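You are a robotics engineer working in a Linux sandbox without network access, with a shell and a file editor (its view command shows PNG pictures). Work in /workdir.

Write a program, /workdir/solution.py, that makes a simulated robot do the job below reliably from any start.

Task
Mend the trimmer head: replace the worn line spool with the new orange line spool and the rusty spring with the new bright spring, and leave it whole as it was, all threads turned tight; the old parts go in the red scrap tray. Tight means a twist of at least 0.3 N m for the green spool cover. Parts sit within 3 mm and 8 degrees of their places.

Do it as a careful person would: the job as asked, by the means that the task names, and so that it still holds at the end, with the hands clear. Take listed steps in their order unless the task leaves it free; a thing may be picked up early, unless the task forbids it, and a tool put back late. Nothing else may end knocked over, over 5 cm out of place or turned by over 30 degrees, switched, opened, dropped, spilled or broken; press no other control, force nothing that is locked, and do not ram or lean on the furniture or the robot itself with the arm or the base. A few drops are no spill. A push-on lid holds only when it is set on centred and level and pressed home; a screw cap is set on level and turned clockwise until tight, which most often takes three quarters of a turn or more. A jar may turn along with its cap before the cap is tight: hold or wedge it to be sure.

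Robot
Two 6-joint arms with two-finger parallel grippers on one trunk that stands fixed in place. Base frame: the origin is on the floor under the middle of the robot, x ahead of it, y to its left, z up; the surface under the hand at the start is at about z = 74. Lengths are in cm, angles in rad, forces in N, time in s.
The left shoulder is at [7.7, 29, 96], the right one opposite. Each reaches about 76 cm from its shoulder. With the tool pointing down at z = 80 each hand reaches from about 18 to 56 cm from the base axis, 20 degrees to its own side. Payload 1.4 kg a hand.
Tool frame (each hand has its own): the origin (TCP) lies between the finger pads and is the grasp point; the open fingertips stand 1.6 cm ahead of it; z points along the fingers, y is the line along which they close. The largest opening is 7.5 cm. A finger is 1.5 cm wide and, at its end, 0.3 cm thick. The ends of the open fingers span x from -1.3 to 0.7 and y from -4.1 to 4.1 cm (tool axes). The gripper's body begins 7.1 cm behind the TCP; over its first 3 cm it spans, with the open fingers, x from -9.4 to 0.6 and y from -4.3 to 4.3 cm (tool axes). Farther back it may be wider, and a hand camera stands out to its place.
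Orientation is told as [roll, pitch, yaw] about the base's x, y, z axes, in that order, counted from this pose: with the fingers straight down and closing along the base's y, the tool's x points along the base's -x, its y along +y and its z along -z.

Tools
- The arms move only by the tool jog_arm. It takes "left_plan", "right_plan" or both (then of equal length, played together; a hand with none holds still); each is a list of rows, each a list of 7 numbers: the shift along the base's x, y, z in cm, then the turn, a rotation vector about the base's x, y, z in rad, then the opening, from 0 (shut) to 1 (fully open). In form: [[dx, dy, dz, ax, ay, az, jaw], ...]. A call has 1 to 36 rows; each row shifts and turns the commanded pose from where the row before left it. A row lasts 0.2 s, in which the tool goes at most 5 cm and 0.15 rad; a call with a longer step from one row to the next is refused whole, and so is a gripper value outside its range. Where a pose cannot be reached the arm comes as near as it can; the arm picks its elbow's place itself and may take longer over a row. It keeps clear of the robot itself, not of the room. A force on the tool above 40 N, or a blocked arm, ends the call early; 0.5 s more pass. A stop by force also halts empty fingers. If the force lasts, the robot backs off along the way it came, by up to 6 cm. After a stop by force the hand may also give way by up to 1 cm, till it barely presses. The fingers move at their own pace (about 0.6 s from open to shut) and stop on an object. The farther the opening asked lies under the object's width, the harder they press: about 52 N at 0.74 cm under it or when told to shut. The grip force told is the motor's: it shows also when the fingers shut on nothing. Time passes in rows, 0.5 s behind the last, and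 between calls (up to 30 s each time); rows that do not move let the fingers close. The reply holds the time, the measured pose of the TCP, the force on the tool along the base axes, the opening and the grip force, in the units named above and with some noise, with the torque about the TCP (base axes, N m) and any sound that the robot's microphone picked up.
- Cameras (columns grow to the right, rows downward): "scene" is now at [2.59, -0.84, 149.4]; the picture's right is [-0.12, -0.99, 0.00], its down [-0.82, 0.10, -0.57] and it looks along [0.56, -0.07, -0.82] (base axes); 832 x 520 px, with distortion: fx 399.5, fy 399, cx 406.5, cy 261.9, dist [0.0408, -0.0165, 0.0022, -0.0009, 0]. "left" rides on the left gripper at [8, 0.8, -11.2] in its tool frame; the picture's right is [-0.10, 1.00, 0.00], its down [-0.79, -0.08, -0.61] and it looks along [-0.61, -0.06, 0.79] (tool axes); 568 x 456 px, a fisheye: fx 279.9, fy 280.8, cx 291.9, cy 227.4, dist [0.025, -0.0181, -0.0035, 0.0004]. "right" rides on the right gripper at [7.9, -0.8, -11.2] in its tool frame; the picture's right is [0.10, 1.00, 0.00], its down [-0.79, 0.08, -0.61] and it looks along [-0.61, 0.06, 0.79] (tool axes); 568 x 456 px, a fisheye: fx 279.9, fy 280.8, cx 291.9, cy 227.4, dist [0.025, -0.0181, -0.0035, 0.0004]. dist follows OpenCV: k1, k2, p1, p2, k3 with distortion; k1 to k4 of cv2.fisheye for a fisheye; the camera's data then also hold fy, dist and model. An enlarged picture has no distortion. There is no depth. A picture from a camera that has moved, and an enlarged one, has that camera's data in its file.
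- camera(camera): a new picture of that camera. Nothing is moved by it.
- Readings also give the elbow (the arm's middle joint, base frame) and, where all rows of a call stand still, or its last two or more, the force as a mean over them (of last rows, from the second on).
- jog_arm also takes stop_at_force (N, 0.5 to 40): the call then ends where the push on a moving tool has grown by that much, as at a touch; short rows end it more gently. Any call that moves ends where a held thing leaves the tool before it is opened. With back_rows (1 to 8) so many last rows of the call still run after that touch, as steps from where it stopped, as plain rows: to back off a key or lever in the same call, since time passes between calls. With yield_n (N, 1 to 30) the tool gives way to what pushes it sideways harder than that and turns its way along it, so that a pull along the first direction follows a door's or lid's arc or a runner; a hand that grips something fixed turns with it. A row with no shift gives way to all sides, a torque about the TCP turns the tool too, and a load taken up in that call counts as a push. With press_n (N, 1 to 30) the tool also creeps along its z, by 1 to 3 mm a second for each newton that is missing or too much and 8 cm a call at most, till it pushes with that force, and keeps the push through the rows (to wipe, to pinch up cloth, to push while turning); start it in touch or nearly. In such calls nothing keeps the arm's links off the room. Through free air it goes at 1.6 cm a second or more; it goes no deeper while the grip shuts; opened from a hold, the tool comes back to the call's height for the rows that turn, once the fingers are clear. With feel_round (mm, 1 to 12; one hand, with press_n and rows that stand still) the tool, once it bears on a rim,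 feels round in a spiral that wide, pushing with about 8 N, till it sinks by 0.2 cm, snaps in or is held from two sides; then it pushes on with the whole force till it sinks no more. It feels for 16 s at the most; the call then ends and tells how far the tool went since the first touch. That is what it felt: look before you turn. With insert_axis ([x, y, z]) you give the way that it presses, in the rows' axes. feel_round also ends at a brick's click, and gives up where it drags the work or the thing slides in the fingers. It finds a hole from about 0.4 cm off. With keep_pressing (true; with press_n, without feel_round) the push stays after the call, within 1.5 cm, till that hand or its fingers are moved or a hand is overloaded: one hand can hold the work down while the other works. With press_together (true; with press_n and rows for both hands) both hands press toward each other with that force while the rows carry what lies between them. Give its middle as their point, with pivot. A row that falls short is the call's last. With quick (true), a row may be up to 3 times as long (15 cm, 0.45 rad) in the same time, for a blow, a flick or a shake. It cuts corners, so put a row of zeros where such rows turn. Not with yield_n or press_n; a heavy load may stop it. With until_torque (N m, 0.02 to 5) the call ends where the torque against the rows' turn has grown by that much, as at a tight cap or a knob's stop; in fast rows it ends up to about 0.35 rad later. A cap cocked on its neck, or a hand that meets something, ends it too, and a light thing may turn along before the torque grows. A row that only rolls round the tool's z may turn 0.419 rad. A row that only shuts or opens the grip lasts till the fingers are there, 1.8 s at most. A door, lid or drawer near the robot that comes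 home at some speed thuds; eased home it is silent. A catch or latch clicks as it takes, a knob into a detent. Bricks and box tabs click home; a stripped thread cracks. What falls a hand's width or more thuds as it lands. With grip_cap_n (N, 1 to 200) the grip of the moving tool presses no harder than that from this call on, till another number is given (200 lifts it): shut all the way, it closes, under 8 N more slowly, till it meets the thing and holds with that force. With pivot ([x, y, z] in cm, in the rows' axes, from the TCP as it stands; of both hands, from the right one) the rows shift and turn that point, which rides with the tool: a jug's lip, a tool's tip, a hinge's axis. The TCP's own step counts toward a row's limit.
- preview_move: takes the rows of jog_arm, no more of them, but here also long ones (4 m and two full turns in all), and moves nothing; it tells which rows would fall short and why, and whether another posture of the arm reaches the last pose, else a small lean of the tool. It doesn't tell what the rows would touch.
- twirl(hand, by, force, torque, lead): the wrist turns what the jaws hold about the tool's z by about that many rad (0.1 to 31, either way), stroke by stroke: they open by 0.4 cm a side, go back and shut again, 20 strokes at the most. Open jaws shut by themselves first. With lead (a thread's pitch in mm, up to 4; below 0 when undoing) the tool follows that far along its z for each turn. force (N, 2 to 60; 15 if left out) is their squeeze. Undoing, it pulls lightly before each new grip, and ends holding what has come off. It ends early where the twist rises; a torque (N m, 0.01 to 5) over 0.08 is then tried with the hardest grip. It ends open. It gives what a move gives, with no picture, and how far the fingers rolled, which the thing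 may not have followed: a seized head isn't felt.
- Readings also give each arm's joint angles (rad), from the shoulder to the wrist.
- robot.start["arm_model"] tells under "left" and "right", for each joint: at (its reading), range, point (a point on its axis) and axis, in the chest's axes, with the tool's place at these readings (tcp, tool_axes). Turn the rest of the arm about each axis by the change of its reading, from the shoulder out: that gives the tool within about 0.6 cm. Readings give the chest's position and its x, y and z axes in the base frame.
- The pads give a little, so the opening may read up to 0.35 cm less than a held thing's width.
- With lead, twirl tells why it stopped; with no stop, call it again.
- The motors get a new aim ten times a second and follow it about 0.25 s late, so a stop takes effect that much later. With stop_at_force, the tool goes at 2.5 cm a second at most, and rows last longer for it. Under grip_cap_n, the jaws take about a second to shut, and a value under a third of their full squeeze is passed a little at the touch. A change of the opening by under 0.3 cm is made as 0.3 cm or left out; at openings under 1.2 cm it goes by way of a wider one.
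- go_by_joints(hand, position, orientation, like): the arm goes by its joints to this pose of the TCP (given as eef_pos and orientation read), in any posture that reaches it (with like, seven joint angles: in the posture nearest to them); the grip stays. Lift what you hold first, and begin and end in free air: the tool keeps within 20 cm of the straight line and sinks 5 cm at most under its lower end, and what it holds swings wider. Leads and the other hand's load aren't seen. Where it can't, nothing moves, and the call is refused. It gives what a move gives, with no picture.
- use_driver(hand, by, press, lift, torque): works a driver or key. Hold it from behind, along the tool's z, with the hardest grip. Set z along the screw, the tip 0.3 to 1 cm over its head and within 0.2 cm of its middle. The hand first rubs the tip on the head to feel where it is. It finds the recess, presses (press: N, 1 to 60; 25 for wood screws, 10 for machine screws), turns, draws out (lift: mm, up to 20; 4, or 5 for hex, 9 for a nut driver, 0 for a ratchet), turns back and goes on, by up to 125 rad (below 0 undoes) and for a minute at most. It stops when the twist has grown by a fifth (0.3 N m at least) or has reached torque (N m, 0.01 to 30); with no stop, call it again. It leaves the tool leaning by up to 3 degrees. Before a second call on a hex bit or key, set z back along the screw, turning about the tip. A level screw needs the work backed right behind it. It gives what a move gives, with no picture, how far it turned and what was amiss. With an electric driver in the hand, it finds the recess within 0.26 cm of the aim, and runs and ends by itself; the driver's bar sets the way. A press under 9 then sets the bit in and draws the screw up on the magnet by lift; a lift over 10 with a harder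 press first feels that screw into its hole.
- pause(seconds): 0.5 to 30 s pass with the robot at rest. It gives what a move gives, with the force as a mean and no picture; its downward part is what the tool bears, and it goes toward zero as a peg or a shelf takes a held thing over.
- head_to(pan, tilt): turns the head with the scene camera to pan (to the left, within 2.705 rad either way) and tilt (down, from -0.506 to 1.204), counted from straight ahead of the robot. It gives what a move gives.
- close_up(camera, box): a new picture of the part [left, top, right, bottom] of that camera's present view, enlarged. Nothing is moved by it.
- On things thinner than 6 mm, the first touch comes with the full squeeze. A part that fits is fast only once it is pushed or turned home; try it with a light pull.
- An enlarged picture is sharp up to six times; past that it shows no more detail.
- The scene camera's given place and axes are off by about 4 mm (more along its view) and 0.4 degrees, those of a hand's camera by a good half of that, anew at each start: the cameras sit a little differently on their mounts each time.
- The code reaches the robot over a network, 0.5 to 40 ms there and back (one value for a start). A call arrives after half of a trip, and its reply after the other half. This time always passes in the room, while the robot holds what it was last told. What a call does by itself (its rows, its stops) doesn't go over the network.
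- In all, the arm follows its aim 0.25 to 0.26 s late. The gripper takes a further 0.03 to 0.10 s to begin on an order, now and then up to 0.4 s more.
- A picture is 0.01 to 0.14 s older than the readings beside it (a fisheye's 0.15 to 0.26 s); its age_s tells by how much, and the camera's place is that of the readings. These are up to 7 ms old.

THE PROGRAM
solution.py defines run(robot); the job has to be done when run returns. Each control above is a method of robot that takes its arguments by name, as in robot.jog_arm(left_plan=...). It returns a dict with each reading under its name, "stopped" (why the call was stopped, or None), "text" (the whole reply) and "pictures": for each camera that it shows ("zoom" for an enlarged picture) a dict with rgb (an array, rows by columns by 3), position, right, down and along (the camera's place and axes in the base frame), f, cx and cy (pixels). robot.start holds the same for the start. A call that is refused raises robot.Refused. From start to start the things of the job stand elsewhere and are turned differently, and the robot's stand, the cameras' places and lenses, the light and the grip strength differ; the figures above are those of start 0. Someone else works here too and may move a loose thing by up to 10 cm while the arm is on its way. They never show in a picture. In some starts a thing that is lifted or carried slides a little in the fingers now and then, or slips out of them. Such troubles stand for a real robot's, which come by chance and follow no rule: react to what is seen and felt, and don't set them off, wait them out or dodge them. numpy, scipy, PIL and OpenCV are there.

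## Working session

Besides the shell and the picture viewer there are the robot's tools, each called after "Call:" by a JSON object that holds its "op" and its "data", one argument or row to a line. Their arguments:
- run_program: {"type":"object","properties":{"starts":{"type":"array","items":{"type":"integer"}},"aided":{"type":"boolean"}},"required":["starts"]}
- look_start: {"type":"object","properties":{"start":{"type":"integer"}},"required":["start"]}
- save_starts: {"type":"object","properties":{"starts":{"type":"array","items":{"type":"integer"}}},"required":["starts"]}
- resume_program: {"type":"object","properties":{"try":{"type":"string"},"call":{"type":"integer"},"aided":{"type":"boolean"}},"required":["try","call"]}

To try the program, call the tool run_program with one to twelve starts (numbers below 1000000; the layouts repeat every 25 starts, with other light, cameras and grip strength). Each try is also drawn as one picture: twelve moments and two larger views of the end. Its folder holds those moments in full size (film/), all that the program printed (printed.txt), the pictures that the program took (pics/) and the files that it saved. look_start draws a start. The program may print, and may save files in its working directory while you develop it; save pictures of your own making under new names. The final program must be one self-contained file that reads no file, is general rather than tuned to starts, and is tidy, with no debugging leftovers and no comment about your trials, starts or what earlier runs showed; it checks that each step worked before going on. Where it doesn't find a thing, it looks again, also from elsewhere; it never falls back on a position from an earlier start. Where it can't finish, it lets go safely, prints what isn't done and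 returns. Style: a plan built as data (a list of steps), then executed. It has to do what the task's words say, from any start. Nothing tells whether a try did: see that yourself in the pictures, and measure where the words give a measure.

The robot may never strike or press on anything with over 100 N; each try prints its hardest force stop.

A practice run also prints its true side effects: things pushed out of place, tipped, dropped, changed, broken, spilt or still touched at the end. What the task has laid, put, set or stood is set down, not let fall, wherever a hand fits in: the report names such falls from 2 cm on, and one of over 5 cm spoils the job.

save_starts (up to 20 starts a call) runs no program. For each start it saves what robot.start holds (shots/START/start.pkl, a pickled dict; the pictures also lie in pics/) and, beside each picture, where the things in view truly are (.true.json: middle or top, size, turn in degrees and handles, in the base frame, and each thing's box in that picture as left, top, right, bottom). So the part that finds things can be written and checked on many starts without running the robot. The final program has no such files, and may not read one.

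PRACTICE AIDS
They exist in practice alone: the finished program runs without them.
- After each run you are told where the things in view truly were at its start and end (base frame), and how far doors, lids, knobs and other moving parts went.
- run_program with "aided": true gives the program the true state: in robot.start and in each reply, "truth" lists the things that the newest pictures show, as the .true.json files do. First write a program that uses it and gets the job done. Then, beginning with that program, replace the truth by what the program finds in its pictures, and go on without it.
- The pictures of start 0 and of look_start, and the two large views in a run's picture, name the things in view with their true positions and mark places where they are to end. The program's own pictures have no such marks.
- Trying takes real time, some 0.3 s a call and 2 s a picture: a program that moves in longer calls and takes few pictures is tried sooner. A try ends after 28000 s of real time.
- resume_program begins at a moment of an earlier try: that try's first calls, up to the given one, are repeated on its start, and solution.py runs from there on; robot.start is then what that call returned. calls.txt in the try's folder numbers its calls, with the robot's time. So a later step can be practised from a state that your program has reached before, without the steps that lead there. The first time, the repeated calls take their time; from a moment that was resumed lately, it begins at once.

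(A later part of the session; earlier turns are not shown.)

```bash
cd /workdir/dev && cat s3.py s4.py
```

```text
# ---------------------------------------------------------------- the arms

class Chain:
    """The kinematics of an arm's six moving joints."""

    MOVING = [0, 1, 3, 4, 5, 6]
    LEAST_ELBOW_BEND = 0.4

    def __init__(self, model, chest):
        self.at = np.array(model['at'])[self.MOVING]
        self.low, self.high = (np.array(model['range'])[self.MOVING] + [0.03, -0.03]).T
        self.low[2] = self.LEAST_ELBOW_BEND
        self.points = np.array(model['point'])[self.MOVING] + chest
        self.axes = unit(np.array(model['axis'])[self.MOVING])
        self.tool = Pose(np.add(model['tcp'], chest), rotation(rotation_vector(np.transpose(model['tool_axes']))))

    def bearing(self, point):
        x, y, _ = point - self.points[0]
        return np.arctan2(y, x)

    def forward(self, joints):
        """The tool's pose, and how it changes with each joint."""
        link, axes, points = Pose(), [], []
        for axis, point, angle in zip(self.axes, self.points, joints - self.at):
            axes.append(link.R @ axis)
            points.append(link.place(point))
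            turn = cv2.Rodrigues(axis * angle)[0]
            link = link @ Pose(point - turn @ point, turn)
        tool = link @ self.tool
        return tool, np.hstack([np.cross(axes, tool.p - points), axes]).T

    def inverse(self, pose, joints=None):
        """The joint angles that come nearest to the pose, and whether they reach it."""
        if joints is None:
            joints = np.array([self.bearing(pose.p) * self.axes[0, 2], 0.9, 1.8, 0.6, np.pi / 2, 0])
        weight = np.array([1, 1, 1, 20, 20, 20])
        for _ in range(30):
            tool, slopes = self.forward(joints)
            miss = np.concatenate(tool.way_to(pose)) * weight
            if np.linalg.norm(miss) < 0.01:
                return joints, True
            slopes = slopes * weight[:, None]
            urge = slopes.T @ miss
            slopes = slopes * ~((joints <= self.low) & (urge < 0) | (joints >= self.high) & (urge > 0))
            step = np.linalg.solve(slopes.T @ slopes + np.eye(6), slopes.T @ miss)
            if np.abs(step).max() < 1e-4:
                break
            joints = np.clip(joints + step * min(1, 0.4 / np.abs(step).max()), self.low, self.high)
        return joints, np.linalg.norm(miss) < 0.05


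class Arm:
    """An arm with soft joints. Each joint is aimed ahead of where it is to be by the lag that its friction causes."""

    FRICTION_LAG = np.array([7, 26, 15, 13, 10, 10]) * 1e-3
    WIDEST = 7.5

    def __init__(self, robot, name):
        self.robot, self.name = robot, name
        self.chain = Chain(robot.start['arm_model'][name], robot.start['chest position'])
        self.camera = Camera(robot, name, self)
        self.note(robot.start)
        self.aim, self.lag, self.jaw = self.joints, self.FRICTION_LAG, 1.0
        self.error = Pose(-0.4 * UP)    # the shift and turn from the tool's pose as read to where it is seen
        self.load = None                # the grip on the part that is carried
        self.base = self.chain.points[0] * [1, 1, 0]
        aside = np.sign(self.base[1]) * 50 * DEG
        self.parking = Pose(self.base + 22 * radial(aside) + (TABLE_HEIGHT + 26) * UP, tool_axes(aside, 0))

    def note(self, reply):
        self.posture = dict(position=reply[self.name + '_eef_pos'], orientation=reply[self.name + '_orientation'],
                            like=reply[self.name + '_joint angles'])
        axes = Rotation.from_euler('xyz', self.posture['orientation']).as_matrix() @ FINGERS_DOWN
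        self.read = Pose(self.posture['position'], axes)
        self.joints = self.chain.inverse(self.read, np.array(self.posture['like'])[Chain.MOVING])[0]
        self.width, self.torque = reply[self.name + '_width'], np.array(reply[self.name + '_torque'])

    def corrected(self, read):
        return Pose(read.p + self.error.p, self.error.R @ read.R)

    @property
    def pose(self):
        return self.corrected(self.read)

    def correct(self, pose):
        """Takes it that the tool truly is at this pose."""
        self.error = Pose(pose.p - self.read.p, pose.R @ self.read.R.T)

    def solve(self, pose, near=None):
        return self.chain.inverse(Pose(pose.p - self.error.p, self.error.R.T @ pose.R), near)

    def swing(self, start, end, shares):
        """Poses on the way from start to end on which all joints turn evenly."""
        first, last = self.solve(start)[0], self.solve(end)[0]
        return [self.corrected(self.chain.forward(first + k * (last - first))[0]) for k in shares]

    def can_reach(self, *poses):
        """Whether the arm gets to these poses in turn, with some play in its joints and clear of the robot."""
        spare = np.array([0.05, 0.05, 0.2, 0.05, 0.05, 0.05])
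        for pose in poses:
            joints, reached = self.solve(pose)
            if not reached or np.any((joints < self.chain.low + spare) | (joints > self.chain.high - spare)):
                return False
        way = self.swing(self.pose, poses[0], np.linspace(0, 1, 6)) + list(poses[1:])
        rows = [np.concatenate(a.way_to(b)).tolist() + [self.jaw] for a, b in zip(way, way[1:])]
        return 'fall short' not in self.robot.preview_move(**{self.name + '_plan': rows})['text']

    def rest(self):
        self.note(self.robot.pause(seconds=0.5))

    def relax(self):
        """Aims the motors at where the arm is, whatever their aim was."""
        with suppress(self.robot.Refused):
            reply = self.robot.go_by_joints(hand=self.name, **self.posture)
            self.aim = self.joints
            self.note(reply)

    def play(self, aims, still_rows=1, **options):
        rows, last = [], self.chain.forward(self.aim)[0]
        for aim in aims:
            pose = self.chain.forward(aim)[0]
            shift, turn = last.way_to(pose)
            count = int(max(np.linalg.norm(shift) / 4.9, np.linalg.norm(turn) / 0.145)) + 1
            rows += [(np.r_[shift, turn] / count).tolist() + [self.jaw]] * count
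            last, self.aim = pose, aim
        rows += [[0, 0, 0, 0, 0, 0, self.jaw]] * still_rows
        for k in range(0, len(rows), 36):
            reply = self.robot.jog_arm(**{self.name + '_plan': rows[k:k + 36]}, **options)
            self.note(reply)
            if reply['stopped'] or 'out of reach' in reply['text']:
                self.aim = self.joints
                raise Trouble(f"the {self.name} arm's move ended early: {reply['stopped'] or 'out of reach'}")

    def follow(self, poses):
        """Moves through the poses; gives the way that each joint last ran, or 0 where it hardly did."""
        joints, lead = self.joints, np.clip(self.aim - self.joints, -self.lag, self.lag)
        aims, run = [], np.zeros(6)
        for pose in poses:
            step = self.solve(pose, joints)[0] - joints
            joints, lead = joints + step, np.clip(lead + 8 * step, -self.lag, self.lag)
            run = np.where(run * step >= 0, run + step, step)
            aims.append(np.clip(joints + lead, self.chain.low, self.chain.high))
        self.play(aims, still_rows=2)
        return np.sign(run) * (np.abs(run) > 0.008)

    def slide(self, pose, pace, path=Pose.line_to):
        """A move, eased at both ends, that may end in touch. The pace is in cm a row."""
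        shift, turn = self.pose.way_to(pose)
        count = int(1.3 * max(np.linalg.norm(shift) / pace, np.linalg.norm(turn) / 0.11)) + 2
        phase = np.linspace(0, 2 * np.pi, count + 1)[1:]
        return self.follow(path(self.pose, pose, (phase - 0.6 * np.sin(phase)) / (2 * np.pi)))

    def go(self, pose, pace=3.0, path=Pose.line_to):
        """A move through free air. What it misses by corrects the reckoning of the lag."""
        heading = self.slide(pose, pace, path)
        lead = self.aim - self.joints
        if np.linalg.norm(self.chain.forward(self.aim - np.clip(lead, -self.lag, self.lag))[0].p - self.read.p) > 2:
            self.play([self.joints])
            raise Trouble(f'something holds the {self.name} hand back')
        self.lag = np.clip(self.lag + 0.15 * heading * (lead - heading * self.lag),
                           0.6 * self.FRICTION_LAG, 1.6 * self.FRICTION_LAG)

    def settle(self, pose, within):
        """Nudges the joints until the tool is about that near to the pose. They move in jerks, so it grows lenient."""
        weight = np.array([1, 1, 0.7, 8, 8, 5])
        for allowed in within + 0.015 * np.arange(12):
            shift, turn = self.pose.way_to(pose)
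            if np.linalg.norm(shift * [1, 1, 0.5]) < allowed and np.linalg.norm(turn) < 0.025:
                break
            slopes = self.chain.forward(self.joints)[1] * weight[:, None]
            step = np.linalg.solve(slopes.T @ slopes + 20 * np.eye(6), slopes.T @ (np.r_[shift, turn] * weight))
            lead = self.aim - self.joints
            lead = np.clip(lead + 200 * self.FRICTION_LAG * step, np.minimum(lead, -self.lag), np.maximum(lead, self.lag))
            self.play([np.clip(self.joints + 0.8 * step + lead, self.chain.low, self.chain.high)])

    def has(self, grip):
        return self.jaw == 0 and abs(self.width - grip.width) < 0.45

    def shut(self, grip):
        self.jaw = 0.0
        self.play([], still_rows=3, grip_cap_n=grip.part.squeeze)
        if not self.has(grip):
            self.rest()
        if not self.has(grip):
            raise Trouble(f'the fingers shut to {self.width} cm, not on the {grip.part.name}')

    def open(self, width):
        gripping = self.jaw == 0
        if gripping:
            self.play([self.joints])    # stop pushing first, or the arm springs forward
        self.jaw, self.load = min(width / self.WIDEST, 1.0), None
        self.play([], still_rows=2)
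        if gripping:
            self.relax()


def hand_points(*openings):
    """Points that mark the room taken by the fingers, the gripper's body and its camera, in the tool's frame."""
    fingers = [(x * min(1, (2.4 - z) / 3), side * (opening / 2 + 0.3 + 0.15 * (1.6 - z)), z)
               for opening, x, side, z in product(openings, (-1.3, -0.3, 0.7), (-1, 1), 2.6 - np.geomspace(1, 9.7, 9))]
    body = product(np.linspace(-9.4, 0.6, 5), np.linspace(-4.5, 4.5, 5), (-7.1, -10))
    camera = product((6, 8, 10), (-2.8, 0, 2.8), (-9, -11.2, -13.5))
    return np.array([*fingers, *body, *camera])


# ---------------------------------------------------------------- what is on the table

CELL = 0.25
PLAN_XY = np.stack(np.meshgrid(np.arange(10, 105, CELL), np.arange(-90, 90, CELL), indexing='ij'), axis=-1)


def disc(width):
    size = 2 * round(width / CELL / 2) + 1
    return cv2.getStructuringElement(cv2.MORPH_ELLIPSE, (size, size))


def wider_than(mask, width):
    return cv2.morphologyEx(mask.astype(np.uint8), cv2.MORPH_OPEN, disc(width))


def patches(mask):
    return cv2.findContours(mask.astype(np.uint8), cv2.RETR_EXTERNAL, cv2.CHAIN_APPROX_SIMPLE)[0]


def filled(outlines):
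    return cv2.drawContours(np.zeros(PLAN_XY.shape[:2], np.uint8), outlines, -1, 1, cv2.FILLED) > 0


def inset(mask):
    """How far each cell lies inside the mask."""
    return CELL * cv2.distanceTransform(mask.astype(np.uint8), cv2.DIST_L2, 5)


def is_black(view, pose):
    """Tells the empty housing from the worn spool, which has the same tint."""
    return np.median(view.sample(pose.place(0.8 * SPOOL.skin)[None]).max(axis=-1)) < 70


class Bench:
    """Finds the things on the table and keeps track of where they stand."""

    def __init__(self, robot):
        self.robot = robot
        self.camera = Camera(robot, 'scene')
        self.known = {}
        self.table = TABLE_HEIGHT
        self.gaze = None
        self.bare = self.worktop = np.ones(PLAN_XY.shape[:2], bool)
        self.clutter = np.zeros(PLAN_XY.shape[:2])  # the height of what has nothing to do with the job

    @property
    def cells(self):
        return np.dstack([PLAN_XY, np.full(PLAN_XY.shape[:2], self.table)])

    def overview(self, pan=0.0):
        if pan != self.gaze:
            self.robot.head_to(pan=pan, tilt=0.95)
            self.robot.pause(seconds=0.5)
            self.gaze = pan
        view = self.camera.picture()
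        mat = is_mat(cv2.GaussianBlur(view.sample(self.cells), (0, 0), 1)) > 0.5
        self.bare = cv2.morphologyEx(mat.astype(np.uint8), cv2.MORPH_CLOSE, disc(1.5)) > 0
        return view

    def map_worktop(self):
        mats = [patch for patch in patches(self.bare) if cv2.contourArea(patch) * CELL**2 > 300]
        if not mats:
            raise Trouble('the table is not to be seen')
        self.worktop = inset(filled([cv2.convexHull(np.vstack(mats))])) > 1

    def map_clutter(self, view):
        """Marks the large things on the mat that are not of the job, such as the leaflet, as steep and tall."""
        plan = view.sample(self.cells)
        other = self.worktop & ~self.bare & (is_green(plan) + is_orange(plan) + is_red(plan) < 0.5)
        other &= ~BOARD.shape.holds(self.known[BOARD].local(self.cells), 2.5)
        other = wider_than(filled(patches(wider_than(other, 1))), 3)
        large = filled([patch for patch in patches(other) if cv2.contourArea(patch) * CELL**2 > 100])
        self.worktop, self.clutter = self.worktop & ~large, np.minimum(4 * inset(large), 30)

    def candidates(self, view, thing):
        """Poses, likeliest first, on whose line of sight the thing may be."""
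        if thing.shape is SPRING:
            in_cup = self.known[BOARD].place(2.3 * circle(5) + (CUP.z[0] + 1) * UP)
            in_tray = self.known[TRAY].place(list(product((0, -5, 5), (-2.4, 2.4, -7.2, 7.2), [1.4])))
            return [Pose(p) for p in (*self.busy_spots(view), *in_cup, *in_tray)]
        mask = (thing.colour(cv2.GaussianBlur(view.sample(self.cells), (0, 0), 1)) > 0.5) & self.worktop
        found = []
        for patch in patches(wider_than(mask, 1)):
            corners = PLAN_XY[0, 0] + CELL * cv2.boxPoints(cv2.minAreaRect(patch))[:, ::-1]
            short, long = sorted(np.diff(corners[:3], axis=0), key=np.linalg.norm)
            sizes = np.linalg.norm([short, long], axis=1)
            misfit = np.abs(np.log((sizes + CELL) / thing.shape.footprint)).sum()
            yaw = (np.arctan2(short[1], short[0]) + np.pi / 2) % np.pi - np.pi / 2
            if misfit < 1.5:
                found.append((misfit, Pose([*corners.mean(axis=0), self.table], rotation(yaw * UP))))
        return [pose for _, pose in sorted(found, key=lambda pair: pair[0])[:3]]

    def busy_spots(self, view):
        """Where edges crowd on a patch the size of a spring."""
        edges = np.linalg.norm(edge_field(view.rgb), axis=2)
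        edges = view.sample(self.cells, cv2.GaussianBlur(edges, (0, 0), 0.7))
        edges = cv2.morphologyEx(cv2.morphologyEx(edges, cv2.MORPH_CLOSE, disc(0.5)), cv2.MORPH_OPEN, disc(1.5))
        busy = cv2.GaussianBlur(edges, (0, 0), 0.6 / CELL) - cv2.GaussianBlur(edges, (0, 0), 2 / CELL)
        busy *= self.worktop * (0.5 + cv2.GaussianBlur(is_mat(view.sample(self.cells)), (0, 0), 2 / CELL) ** 3)
        peaks = (busy == cv2.dilate(busy, disc(5))) & (busy > 0.015)
        return self.cells[peaks][np.argsort(-busy[peaks])[:8]]

    def support(self, thing, point):
        """The height of what the thing would rest on there."""
        if thing in PARTS and BOARD in self.known:
            from_head = apart(point, self.known[BOARD].p)
            if from_head < CUP.radius:
                return self.table + (thing.seat if thing.shape is SPRING or from_head < 0.8 else HOUSING.height)
            for under, height in ((BOARD, BOARD.shape.height), (TRAY, TRAY_HOLLOW.low[2])):
                if under in self.known and under.shape.holds(self.known[under].local(point) * [1, 1, 0] + UP):
                    return self.table + height
        return self.table

    def grounded(self, view, thing, point, rise):
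        """The point on the same line of sight that is so high over the thing's support."""
        level = self.table + (thing.seat if thing in PARTS else 0)
        for _ in range(2):
            level = self.support(thing, view.at_level(point, level + rise))
        return view.at_level(point, level + rise)

    def inspect(self, camera, thing, guess):
        """Whether a close-up shows the thing near the guess, as guessed or fallen over."""
        view = camera.close_up(thing.middle(guess), thing.shape.radius + 3)
        trials = [(guess, 0.6, 0.03, 1.0), (guess, 1.2, 0.03, 1.0)]
        trials += [(thing.around(thing.middle(guess), axes), thing.shape.STRAY, 0.3, 0.8) for axes in thing.shape.FALLEN]
        pose, match = guess, 0.0
        for trial, slack, tilt, odds in trials:
            other, other_match = thing.shape.fit(view, thing.colour, trial, slack, tilt)
            if odds * other_match > match and not (thing is OLD_SPOOL and is_black(view, other)):
                pose, match = other, odds * other_match
            if match >= thing.shape.GOOD_MATCH:
                break
        if match >= thing.shape.LEAST_MATCH:
            self.record(view, thing, pose)
        return match >= thing.shape.LEAST_MATCH

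    def search(self, camera, view, thing):
        """Whether the thing is found in the view."""
        for spot in self.candidates(view, thing):
            with suppress(OutOfView):
                if self.inspect(camera, thing, thing.around(self.grounded(view, thing, spot.p, thing.shape.height / 2), spot.R)):
                    return True
        return False

    def confirm(self, thing):
        """Whether the thing is where it was last seen or put."""
        if self.gaze != 0:
            self.overview()
        return thing in self.known and self.inspect(self.camera, thing, self.known[thing])

    def record(self, view, thing, pose):
        """Notes a sighting. Distance is seen poorly, so the thing is put on its support unless it clearly perches."""
        if thing is BOARD:
            self.table = pose.p[2]
        if thing in PARTS:
            axes = pose.R if pose.tilt > 5 * DEG else np.eye(3)
            rise = thing.middle(thing.resting(np.zeros(3), axes))[2]
        else:
            axes, rise = rotation(rotation_vector(pose.R) * UP), thing.shape.height / 2
        seen = thing.middle(pose)
        middle = self.grounded(view, thing, seen, rise)
        perches = thing.shape in (SPOOL, CAP) and (abs(seen[2] - middle[2]) > 1.2 or pose.tilt > 5 * DEG)
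        self.known[thing] = thing.around(seen if perches else middle, axes)

    def seat_of(self, part):
        return Pose(self.known[BOARD].p).raised(part.seat)

    def place_of(self, part):
        """'head' or 'mat' where the part stands properly there, 'tray' where it is in the tray, else None."""
        pose = self.known[part]
        if TRAY_HOLLOW.holds(self.known[TRAY].local(part.middle(pose)) + 4 * UP, -0.7 * part.shape.radius):
            return 'tray'
        if pose.tilt < 5 * DEG:
            if np.linalg.norm(pose.p - self.seat_of(part).p) < (0.8 if part is COVER else 0.45):
                return 'head'
            if abs(pose.p[2] - self.table) < 0.5:
                return 'mat'
        return None

    def blocked(self, points, margin, but=None):
        """Whether any of the points comes within the margin of the table or of something on it."""
        cell = np.clip((points[:, :2] - PLAN_XY[0, 0]) / CELL, 0, np.subtract(self.clutter.shape, 1)).astype(int)
        hit = points[:, 2] < self.table + self.clutter[tuple(cell.T)] + margin
        for thing, pose in self.known.items():
            if thing is not but:
                local = pose.local(points)
                inside = thing.shape.holds(local, margin)
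                if thing is TRAY:
                    inside &= ~TRAY_HOLLOW.holds(local, -margin)
                if thing is BOARD:
                    inside |= HOUSING.holds(local, np.maximum(margin, 0.3)) & ~CUP.holds(local, -margin)
                    inside |= POST.holds(local, margin)
                hit |= inside
        return hit.any()

    def room(self, points, part):
        """The gap that the part would leave to the nearest other part, at each of the points."""
        gaps = [apart(points, other.middle(self.known[other])) - other.shape.radius
                for other in PARTS if other is not part and other in self.known]
        return np.min(gaps, axis=0) - part.shape.radius

    def spots(self, part, place):
        """Where the part can stand in that place, best first."""
        if place == 'head':
            return [self.seat_of(part)]
        if place == 'tray':
            local = np.array(list(product(range(-5, 6), range(-8, 9), [TRAY_HOLLOW.low[2]])))
            points = self.known[TRAY].place(local)
            to_wall = np.min(TRAY_HOLLOW.high[:2] - np.abs(local[:, :2]), axis=1) - part.shape.radius
            room = np.minimum(to_wall, self.room(points, part))
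            cost = apart(points, self.known[BOARD].p) - 20 * np.minimum(room, 6 - part.shape.radius)
            usable = room > 0.8
        else:
            points, head = self.cells[::12, ::12].reshape(-1, 3), self.known[BOARD].p
            room = np.minimum(inset(self.bare)[::12, ::12].ravel() - part.shape.radius, self.room(points, part))
            handy = head - 14 * unit(head * [1, 1, 0])
            cost = apart(points, handy) + 0.3 * apart(points, self.known[part].p) - 2 * np.minimum(room, 6)
            usable = room > 3
        return [Pose(p) for p in points[usable][np.argsort(cost[usable])[:25]]]
```

```bash
cd /workdir/dev && cat s5.py
```

```text
# ---------------------------------------------------------------- handling

HOVER = 4.5             # height over a grasp from which the hand looks
ATTEMPTS = 6
TIGHT = 0.45            # N m beyond the twist of free running, which leaves room for the reading's error
COLLAR = COVER.grip(23)
BENEATH = {NEW_SPOOL: NEW_SPRING, COVER: NEW_SPOOL}


@dataclass(frozen=True)
class Route:
    """One carry. The part's poses at its two ends are spun to suit the arm."""

    arm: Arm
    grip: Grip
    first: Pose
    last: Pose


class Job:
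    def __init__(self, robot):
        self.bench = Bench(robot)
        self.known = self.bench.known
        self.arms = [Arm(robot, 'left'), Arm(robot, 'right')]

    # ------------------------------------------------------------ getting about

    def travel(self, arm, goal, lowest=0):
        """Up, across and down, no higher than it takes to clear what stands between."""
        points, part = hand_points(max(arm.width, 0)), arm.load and arm.load.part
        if part:
            points = np.vstack([points, arm.load.tool.local(part.shape.skin)])
        floor, ceiling = self.bench.table + lowest, self.bench.table + 18
        for level in np.arange(np.clip(min(arm.pose.p[2], goal.p[2]), floor, ceiling), ceiling + 0.1, 0.5):
            start, end = (pose.raised(max(0, level - pose.p[2])) for pose in (arm.pose, goal))
            swept = np.vstack([pose.place(points) for pose in arm.swing(start, end, np.linspace(0, 1, 40))])
            if not self.bench.blocked(swept, 1.5, but=part):
                break
        for pose, pace, path in ((start, 0.8, Pose.line_to), (end, 3.0, arm.swing), (goal, 1.2, Pose.line_to)):
            shift, turn = arm.pose.way_to(pose)
            if np.linalg.norm(shift) > 0.4 or np.linalg.norm(turn) > 0.05:
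                arm.go(pose, pace, path)

    def park(self):
        for arm in self.arms:
            if np.linalg.norm(arm.pose.p - arm.parking.p) > 2:
                self.travel(arm, arm.parking, lowest=11)

    def nearest_first(self, point):
        return sorted(self.arms, key=lambda arm: apart(point, arm.base))

    # ------------------------------------------------------------ looking

    def views(self):
        """Pictures of the table: straight ahead, with the head turned, then from each hand held over it."""
        for pan in (0.0, 0.3, -0.3):
            yield self.bench.camera, self.bench.overview(pan)
        for arm in self.arms:
            for yaw in np.sign(arm.base[1]) * np.array([20, -15, -50]) * DEG:
                point = arm.base + 40 * radial(yaw) + (self.bench.table + 20) * UP
                self.travel(arm, Pose(point, tool_axes(yaw, 0)))
                yield arm.camera, arm.camera.picture()
            self.park()

    def find(self, *things):
        """Looks, with the arms out of the way, where these things are now."""
        for thing in things:
            self.park()
            if not self.bench.confirm(thing):
                if not any(self.bench.search(camera, view, thing) for camera, view in self.views()):
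                    raise Trouble(f'the {thing.name} is not to be seen')
        self.park()

    def seen_frame(self, arm, view, landmark):
        """What carries poses near the landmark from where they are known to where the hand sees them."""
        seen = landmark.fit(view, self.known[landmark], slack=1.2)
        if not seen:
            raise Trouble(f'the {arm.name} hand does not see the {landmark.name} where it was')
        return seen @ self.known[landmark].inverse()

    def take_bearings(self, arm):
        """Corrects the arm's readings by how its camera sees the board; gives that view."""
        view = arm.camera.close_up(self.known[BOARD].p + 2 * UP, 10)
        correction = self.seen_frame(arm, view, BOARD).inverse()
        arm.correct(correction @ arm.pose)
        view.pose = correction @ view.pose
        return view

    def sight(self, arm, part, guess, slack, tilt=0.1):
        """The guess, moved to where the hand's camera shows the part."""
        view = arm.camera.close_up(part.middle(guess), part.shape.radius + 2.5 + slack)
        for shift in (np.zeros(3), *1.5 * slack * circle(6)):
            seen = part.fit(view, Pose(guess.p + shift, guess.R), slack, tilt)
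            if seen:
                return guess.aligned(seen)
        raise Trouble(f'the {arm.name} hand does not see the {part.name} where it was')

    def feel_load(self, arm):
        if not arm.has(arm.load):
            raise Trouble(f'the {arm.load.part.name} has slipped from the grip')

    def check_load(self, arm):
        """Sees how the load sits between the fingers, which let it slide and tip in one plane."""
        self.feel_load(arm)
        meant = arm.load.tool.inverse()
        seen = self.sight(arm, arm.load.part, arm.pose @ meant, slack=0.5)
        seen = arm.pose.inverse() @ seen
        tipped = rotation(meant.way_to(seen)[1] * [0, 1, 0])
        arm.load = replace(arm.load, tool=Pose(seen.p, tipped @ meant.R).inverse())

    # ------------------------------------------------------------ choosing how to hold

    def stance(self, arm, grip, pose, tip=0, tight=False):
        """The pose, spun (and tipped by so many degrees) so that the arm can hold the part there; or None."""
        bearing = arm.chain.bearing(pose.p)
        easy = tool_axes(bearing, 20 * DEG)
        pose = Pose().spun(np.arctan2(pose.R[1, 2], pose.R[0, 2]) if pose.tilt > DEG else bearing).aligned(pose)
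        tipped = grip.part.resting(np.zeros(3), rotation([0, tip * DEG, 0]))
        options = sorted((pose.spun(k * 15 * DEG) @ tipped for k in range(24)),
                         key=lambda option: -np.sum((option @ grip.tool).R * easy))[:15]
        for spare, margin in ((0, 0.1), (0, -0.1), (0, -0.3)) if tight else ((2, 0.3), (0, 0.3)):
            points = hand_points(*np.linspace(grip.width, grip.opening + spare, 4))
            for option in list(options):
                tool = option @ grip.tool
                if not self.bench.blocked(tool.place(points), margin - 0.05 * np.minimum(points[:, 2], 0), grip.part):
                    if arm.can_reach(tool.raised(HOVER), tool):
                        return option
                    options.remove(option)
        return None

    def route(self, grips, pose, goals, tips=(0,), tight=False):
        """A way to take the part from the pose to one of the goals in one of the grips, or None."""
        begun = []
        for grip, arm, side in product(grips, self.nearest_first(self.known[BOARD].p), grips[0].part.alike(pose)):
            grip = grip.narrowed() if tight else grip
            first = self.stance(arm, grip, side, tight=tight)
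            if first:
                begun.append((arm, grip, first))
                for goal in goals:
                    last = self.stance(arm, grip, goal, tips[0])
                    if last:
                        return Route(arm, grip, first, last)
        for tip, (arm, grip, first), goal in product(tips[1:], begun, goals):
            last = self.stance(arm, grip, goal, tip)
            if last:
                return Route(arm, grip, first, last)
        return None

    def choices(self, part, place):
        """Where a carry toward the place may end, with its grips, goals and tips; the most direct first."""
        def laid(spots):
            return [part.resting(spot.p, rotation(np.pi / 2 * radial(heading * DEG)))
                    for spot in spots[:3] for heading in (-90, -45, -135, 0, 180)]

        tilt, goals = self.known[part].tilt, self.bench.spots(part, place)[:6]
        usual, other = [part.grip(lean) for lean in range(20, 46, 3)], part.awkward_grips()
        yield place, usual, goals, [0]
        if place == 'tray':
            yield place, other, laid(goals) if tilt > 45 * DEG else goals, [0]
        stops = list(islice((spot for spot in self.bench.spots(part, 'mat') if self.route(usual, spot, goals)), 5))
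        yield 'mat', other, stops, [0, 10, -10, 20, -20] if tilt > DEG else [0]
        if tilt > DEG:
            yield 'mat', other, laid(stops), [0]

    def next_leg(self, part, place):
        for tight in (False, True):
            for stop, grips, goals, tips in self.choices(part, place):
                route = self.route(grips, self.known[part], goals, tips, tight)
                if route:
                    return stop, route
        raise Trouble(f'no hand can take the {part.name} from where it is to the {place}')

    # ------------------------------------------------------------ taking up and setting down

    def pick(self, arm, grip, pose):
        seated = self.bench.place_of(grip.part) == 'head'
        arm.open(grip.opening)
        self.travel(arm, (pose @ grip.tool).raised(HOVER))
        for slack, height in ((1.0, 2.2), (0.4, 0)):
            if apart(pose.p, self.known[BOARD].p) < 6:
                self.take_bearings(arm)
            if not seated:
                pose = self.sight(arm, grip.part, pose, slack)
            if apart(arm.pose.p, (pose @ grip.tool).p) > 0.4 + 0.2 * height:
                arm.go((pose @ grip.tool).raised(height + 2), pace=0.7)
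            arm.go((pose @ grip.tool).raised(height), pace=0.6)
        arm.settle(pose @ grip.tool, 0.1)
        arm.shut(grip)
        arm.go(arm.pose.raised(3), pace=0.35)
        arm.load = grip

    def release(self, arm, spot):
        self.feel_load(arm)
        self.known[arm.load.part] = spot
        arm.open(arm.load.opening)
        arm.go(arm.pose.raised(HOVER), pace=0.8)

    def insert(self, arm, seat):
        """Lines the load up over the head and lowers it into its seat."""
        part = arm.load.part
        over = seat.raised(part.entry - part.seat + 0.5)
        self.travel(arm, (over @ arm.load.tool).raised(1.8))
        for attempt in range(ATTEMPTS):
            for _ in range(4):
                self.take_bearings(arm)
                self.check_load(arm)
                shift, turn = arm.pose.way_to(over @ arm.load.tool)
                near = np.linalg.norm(shift * [1, 1, 0.5]) < 0.25 and np.linalg.norm(turn) < 0.04
                if not near:
                    arm.go(over @ arm.load.tool, pace=0.4)
                arm.settle(over @ arm.load.tool, 0.07)
                if near:
                    break
            arm.slide((seat @ arm.load.tool).raised(-0.4 - 0.3 * attempt), pace=0.3)
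            if arm.pose.p[2] - (seat @ arm.load.tool).p[2] < 0.3:
                return self.release(arm, seat)
            arm.slide((over @ arm.load.tool).raised(1), pace=0.5)
        raise Trouble(f'the {part.name} does not go into its seat')

    def set_down(self, arm, spot, place):
        """Looks at the spot once more, and lowers the load until it is borne."""
        self.travel(arm, (spot @ arm.load.tool).raised(HOVER))
        self.check_load(arm)
        view, tool = arm.camera.picture(), spot @ arm.load.tool
        if place == 'tray':
            tool = self.seen_frame(arm, view, TRAY) @ tool
        elif not self.is_bare(view, arm, spot):
            self.bench.bare &= apart(self.bench.cells, spot.p) > 3
            raise Trouble(f'something is in the way of the {arm.load.part.name}')
        arm.go(tool.raised(1.2), pace=1.0)
        arm.settle(tool.raised(1.2), 0.2)
        self.lower(arm, tool, 3)
        self.release(arm, spot)

    @staticmethod
    def is_bare(view, arm, spot):
        shape = arm.load.part.shape
        points = np.vstack([spot.p + r * circle(int(8 * r)) for r in np.arange(0.5, shape.radius + 1.5, 0.7)])
        rays = arm.pose.local(points[:, None] + (view.pose.p - points)[:, None] * np.linspace(0, 1, 40)[:, None])
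        fingers = Block(2, arm.width + 2, 1.6, floor=-8)
        hidden = (shape.holds(arm.load.tool.place(rays), 0.5) | fingers.holds(rays, 0.7)).any(axis=1)
        colours = view.sample(points[None], cv2.GaussianBlur(view.rgb, (0, 0), 2))[0]
        return np.sum((is_mat(colours) < 0.3) & colours.any(axis=1) & ~hidden) < 6

    @staticmethod
    def lower(arm, tool, deepest):
        """Lowers the tool to this pose and on, until what it holds stops it."""
        for depth in np.arange(0.6, deepest, 0.7):
            arm.slide(tool.raised(-depth), pace=0.3)
            if arm.pose.p[2] > tool.p[2] - depth + 0.45:
                return
        raise Trouble(f'the {arm.load.part.name} meets nothing to stand on')

    def set_aside(self, arm):
        part = arm.load.part
        for spot in self.bench.spots(part, 'mat'):
            last = self.stance(arm, arm.load, spot)
            if last:
                return self.set_down(arm, last, 'mat')
        self.put_straight_down(arm)

    def beneath_hand(self, arm):
        point = arm.pose.p * [1, 1, 0]
        return Pose(point).raised(self.bench.support(arm.load.part, point))

    def put_straight_down(self, arm):
        self.lower(arm, arm.pose, arm.pose.p[2] - self.bench.table + 1)
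        self.release(arm, self.beneath_hand(arm))

    def let_go(self, put_down=set_aside):
        """Sets down what the hands still carry, opens them and takes them away."""
        for arm in self.arms:
            arm.rest()
            arm.relax()
            if arm.load and arm.has(arm.load):
                put_down(self, arm)
            elif arm.jaw == 0:
                if arm.load:
                    self.known[arm.load.part] = self.beneath_hand(arm)
                arm.open(max(arm.width, 0) + 2)
        self.park()

    # ------------------------------------------------------------ turning the cover

    def collar_pose(self, arm, height, yaw):
        head = self.known[BOARD].p
        return Pose(head).raised(height).spun(arm.chain.bearing(head) + yaw) @ COLLAR.tool

    def reach_over_cover(self):
        """Brings the nearer hand over the head; gives its arm, and how far it can turn to either side."""
        arm = self.nearest_first(self.known[BOARD].p)[0]
        arm.open(COLLAR.opening)
        self.travel(arm, self.collar_pose(arm, COVER.seat + HOVER, 0))
        self.take_bearings(arm)
        arm.go(self.collar_pose(arm, COVER.seat + 2.5, 0), pace=1.0)
        for span in np.arange(72, 10, -6) * DEG:
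            ends = [self.collar_pose(arm, COVER.seat, yaw) for yaw in (-span, span)]
            if all(arm.can_reach(end.raised(HOVER), end) and
                   not self.bench.blocked(end.place(hand_points(COLLAR.opening)), 0.5, COVER) for end in ends):
                return arm, span
        raise Trouble('the head is out of reach')

    def take_collar(self, arm, height, yaw):
        """Goes round above the cover with open fingers and grips it; gives the height at which it is seen."""
        arm.go(self.collar_pose(arm, height + 2, yaw))
        height = self.cover_height(arm, height)
        if apart(arm.pose.p, self.collar_pose(arm, height, yaw).p) > 0.6:
            arm.go(self.collar_pose(arm, height + 2, yaw), pace=0.7)
        arm.go(self.collar_pose(arm, height, yaw), pace=0.7)
        arm.settle(self.collar_pose(arm, height, yaw), 0.12)
        arm.shut(COLLAR)
        return height

    @staticmethod
    def leave_collar(arm):
        arm.open(COLLAR.opening)
        arm.go(arm.pose.raised(2), pace=0.8)

    def cover_height(self, arm, height):
        head = Pose(self.known[BOARD].p)
        cover = COVER.fit(self.take_bearings(arm), head.raised(height), slack=0.5, tilt=0.05)
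        if not cover or apart(cover.p, head.p) > 0.7 or cover.tilt > 8 * DEG:
            raise Trouble('the cover does not sit square on the head')
        return cover.p[2] - head.p[2]

    def turn_cover(self, arm, yaw, rise):
        """Turns the held cover to this yaw with a light pull or push; gives the twist that is felt."""
        pinch = Pose(PINCH * UP)
        start = arm.pose @ pinch
        end = Pose(start.p, self.collar_pose(arm, 0, yaw).R)
        turn = start.way_to(end)[1][2]
        shares = np.linspace(0, 1, int(abs(turn) / (4 * DEG)) + 2)[1:]
        arm.follow([pose.raised(rise) @ pinch.inverse() for pose in start.line_to(end, shares)])
        if not arm.has(COLLAR):
            raise Trouble('the fingers have slipped off the cover')
        return -np.sign(turn) * arm.torque[2]

    def unscrew(self):
        """Turns the cover, stroke by stroke, until it lifts off, and sets it aside."""
        self.park()
        self.bench.overview()
        arm, span = self.reach_over_cover()
        height = COVER_HOME
        for stroke in range(int(4 * np.pi / span)):
            height = self.take_collar(arm, height, -span)
            gripped_at = arm.pose.p[2]
            for yaw in np.linspace(-span, span, 7)[1:]:
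                twist = self.turn_cover(arm, yaw, rise=0.4)
                if arm.pose.p[2] > gripped_at + 0.6 or (stroke and twist > 0.6):
                    break
            turned = arm.pose
            arm.slide(turned.raised(1.5), pace=0.3)
            if arm.pose.p[2] > gripped_at + 0.9:
                arm.load = COLLAR
                arm.go(turned.raised(gripped_at + HOVER - turned.p[2]), pace=0.4)
                return self.set_aside(arm)
            self.leave_collar(arm)
        raise Trouble('the cover does not come off')

    # ------------------------------------------------------------ the steps

    def survey(self):
        view = self.bench.overview()
        self.bench.map_worktop()
        self.find(BOARD)
        self.bench.map_clutter(view)
        self.find(TRAY, COVER, NEW_SPOOL, NEW_SPRING)
        for part in (OLD_SPOOL, OLD_SPRING):
            self.known[part] = self.bench.seat_of(part)

    def take_off_cover(self):
        self.find(COVER)
        if self.bench.place_of(COVER) == 'head':
            self.unscrew()
        self.bring(COVER, 'mat')

    def bring(self, part, place):
        """Carries the part, by way of the mat where need be, until it is seen in the place."""
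        for _ in range(ATTEMPTS):
            self.find(*[TRAY] * (place == 'tray'), part)
            if self.bench.place_of(part) == place:
                return
            if place == 'head' and part in BENEATH and self.bench.place_of(part) == 'mat':
                self.bring(BENEATH[part], place)
            self.find(*[other for other in PARTS if other is not part and self.bench.place_of(other) == 'mat'])
            self.bench.overview()
            stop, route = self.next_leg(part, place)
            self.pick(route.arm, route.grip, route.first)
            if stop == 'head':
                self.insert(route.arm, route.last)
            else:
                self.set_down(route.arm, route.last, stop)
        raise Trouble(f'the {part.name} is not yet in its place')

    def screw_cover_on(self):
        self.bring(COVER, 'head')
        arm, span = self.reach_over_cover()
        height, felt = COVER.seat, [0.2]
        for _ in range(int(4 * np.pi / span)):
            height = self.take_collar(arm, height, span)
            yaw, gain = span, 0
            while yaw > -span + DEG and gain < TIGHT:
                yaw = max(-span, yaw - (12 if gain < 0.1 else 4) * DEG)
                felt.append(self.turn_cover(arm, yaw, rise=-0.3))
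                gain = felt[-1] - np.clip(np.median(felt), 0.1, 0.3)
            self.leave_collar(arm)
            if gain >= TIGHT:
                if self.cover_height(arm, height) < COVER_HOME + 0.25:
                    return
                self.unscrew()
                raise Trouble('the cover bound before it was home')
        raise Trouble('the cover does not get tight')

    def check_all(self):
        for part, place in ((OLD_SPOOL, 'tray'), (OLD_SPRING, 'tray')):
            self.bring(part, place)
        self.find(COVER)
        if self.bench.place_of(COVER) != 'head':
            raise Trouble('the cover is not on the head')


# ---------------------------------------------------------------- the plan

PLAN = [
    ('find the head, the tray and the new parts', Job.survey),
    ('unscrew the cover and set it aside', Job.take_off_cover),
    ('put the worn spool in the scrap tray', Job.bring, OLD_SPOOL, 'tray'),
    ('put the rusty spring in the scrap tray', Job.bring, OLD_SPRING, 'tray'),
    ('set the bright spring on its post', Job.bring, NEW_SPRING, 'head'),
    ('set the orange spool over the spring', Job.bring, NEW_SPOOL, 'head'),
    ('set the cover on and screw it tight', Job.screw_cover_on),
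    ('take the hands away and look the work over', Job.check_all),
]


def carry_out(job, title, step, *arguments):
    """Each step begins by looking how things stand, so after trouble it is simply taken again."""
    for _ in range(ATTEMPTS):
        try:
            job.let_go()
            step(job, *arguments)
            return True
        except (Trouble, job.bench.robot.Refused) as trouble:
            print(f'Trouble in "{title}": {trouble}')
    return False


def run(robot):
    job = Job(robot)
    for number, entry in enumerate(PLAN):
        if not carry_out(job, *entry):
            for put_down in (Job.set_aside, Job.put_straight_down):
                with suppress(Trouble, robot.Refused):
                    job.let_go(put_down)
            print('Not done: ' + '; '.join(title for title, *_ in PLAN[number:]))
            return
        print('Done: ' + entry[0])
```

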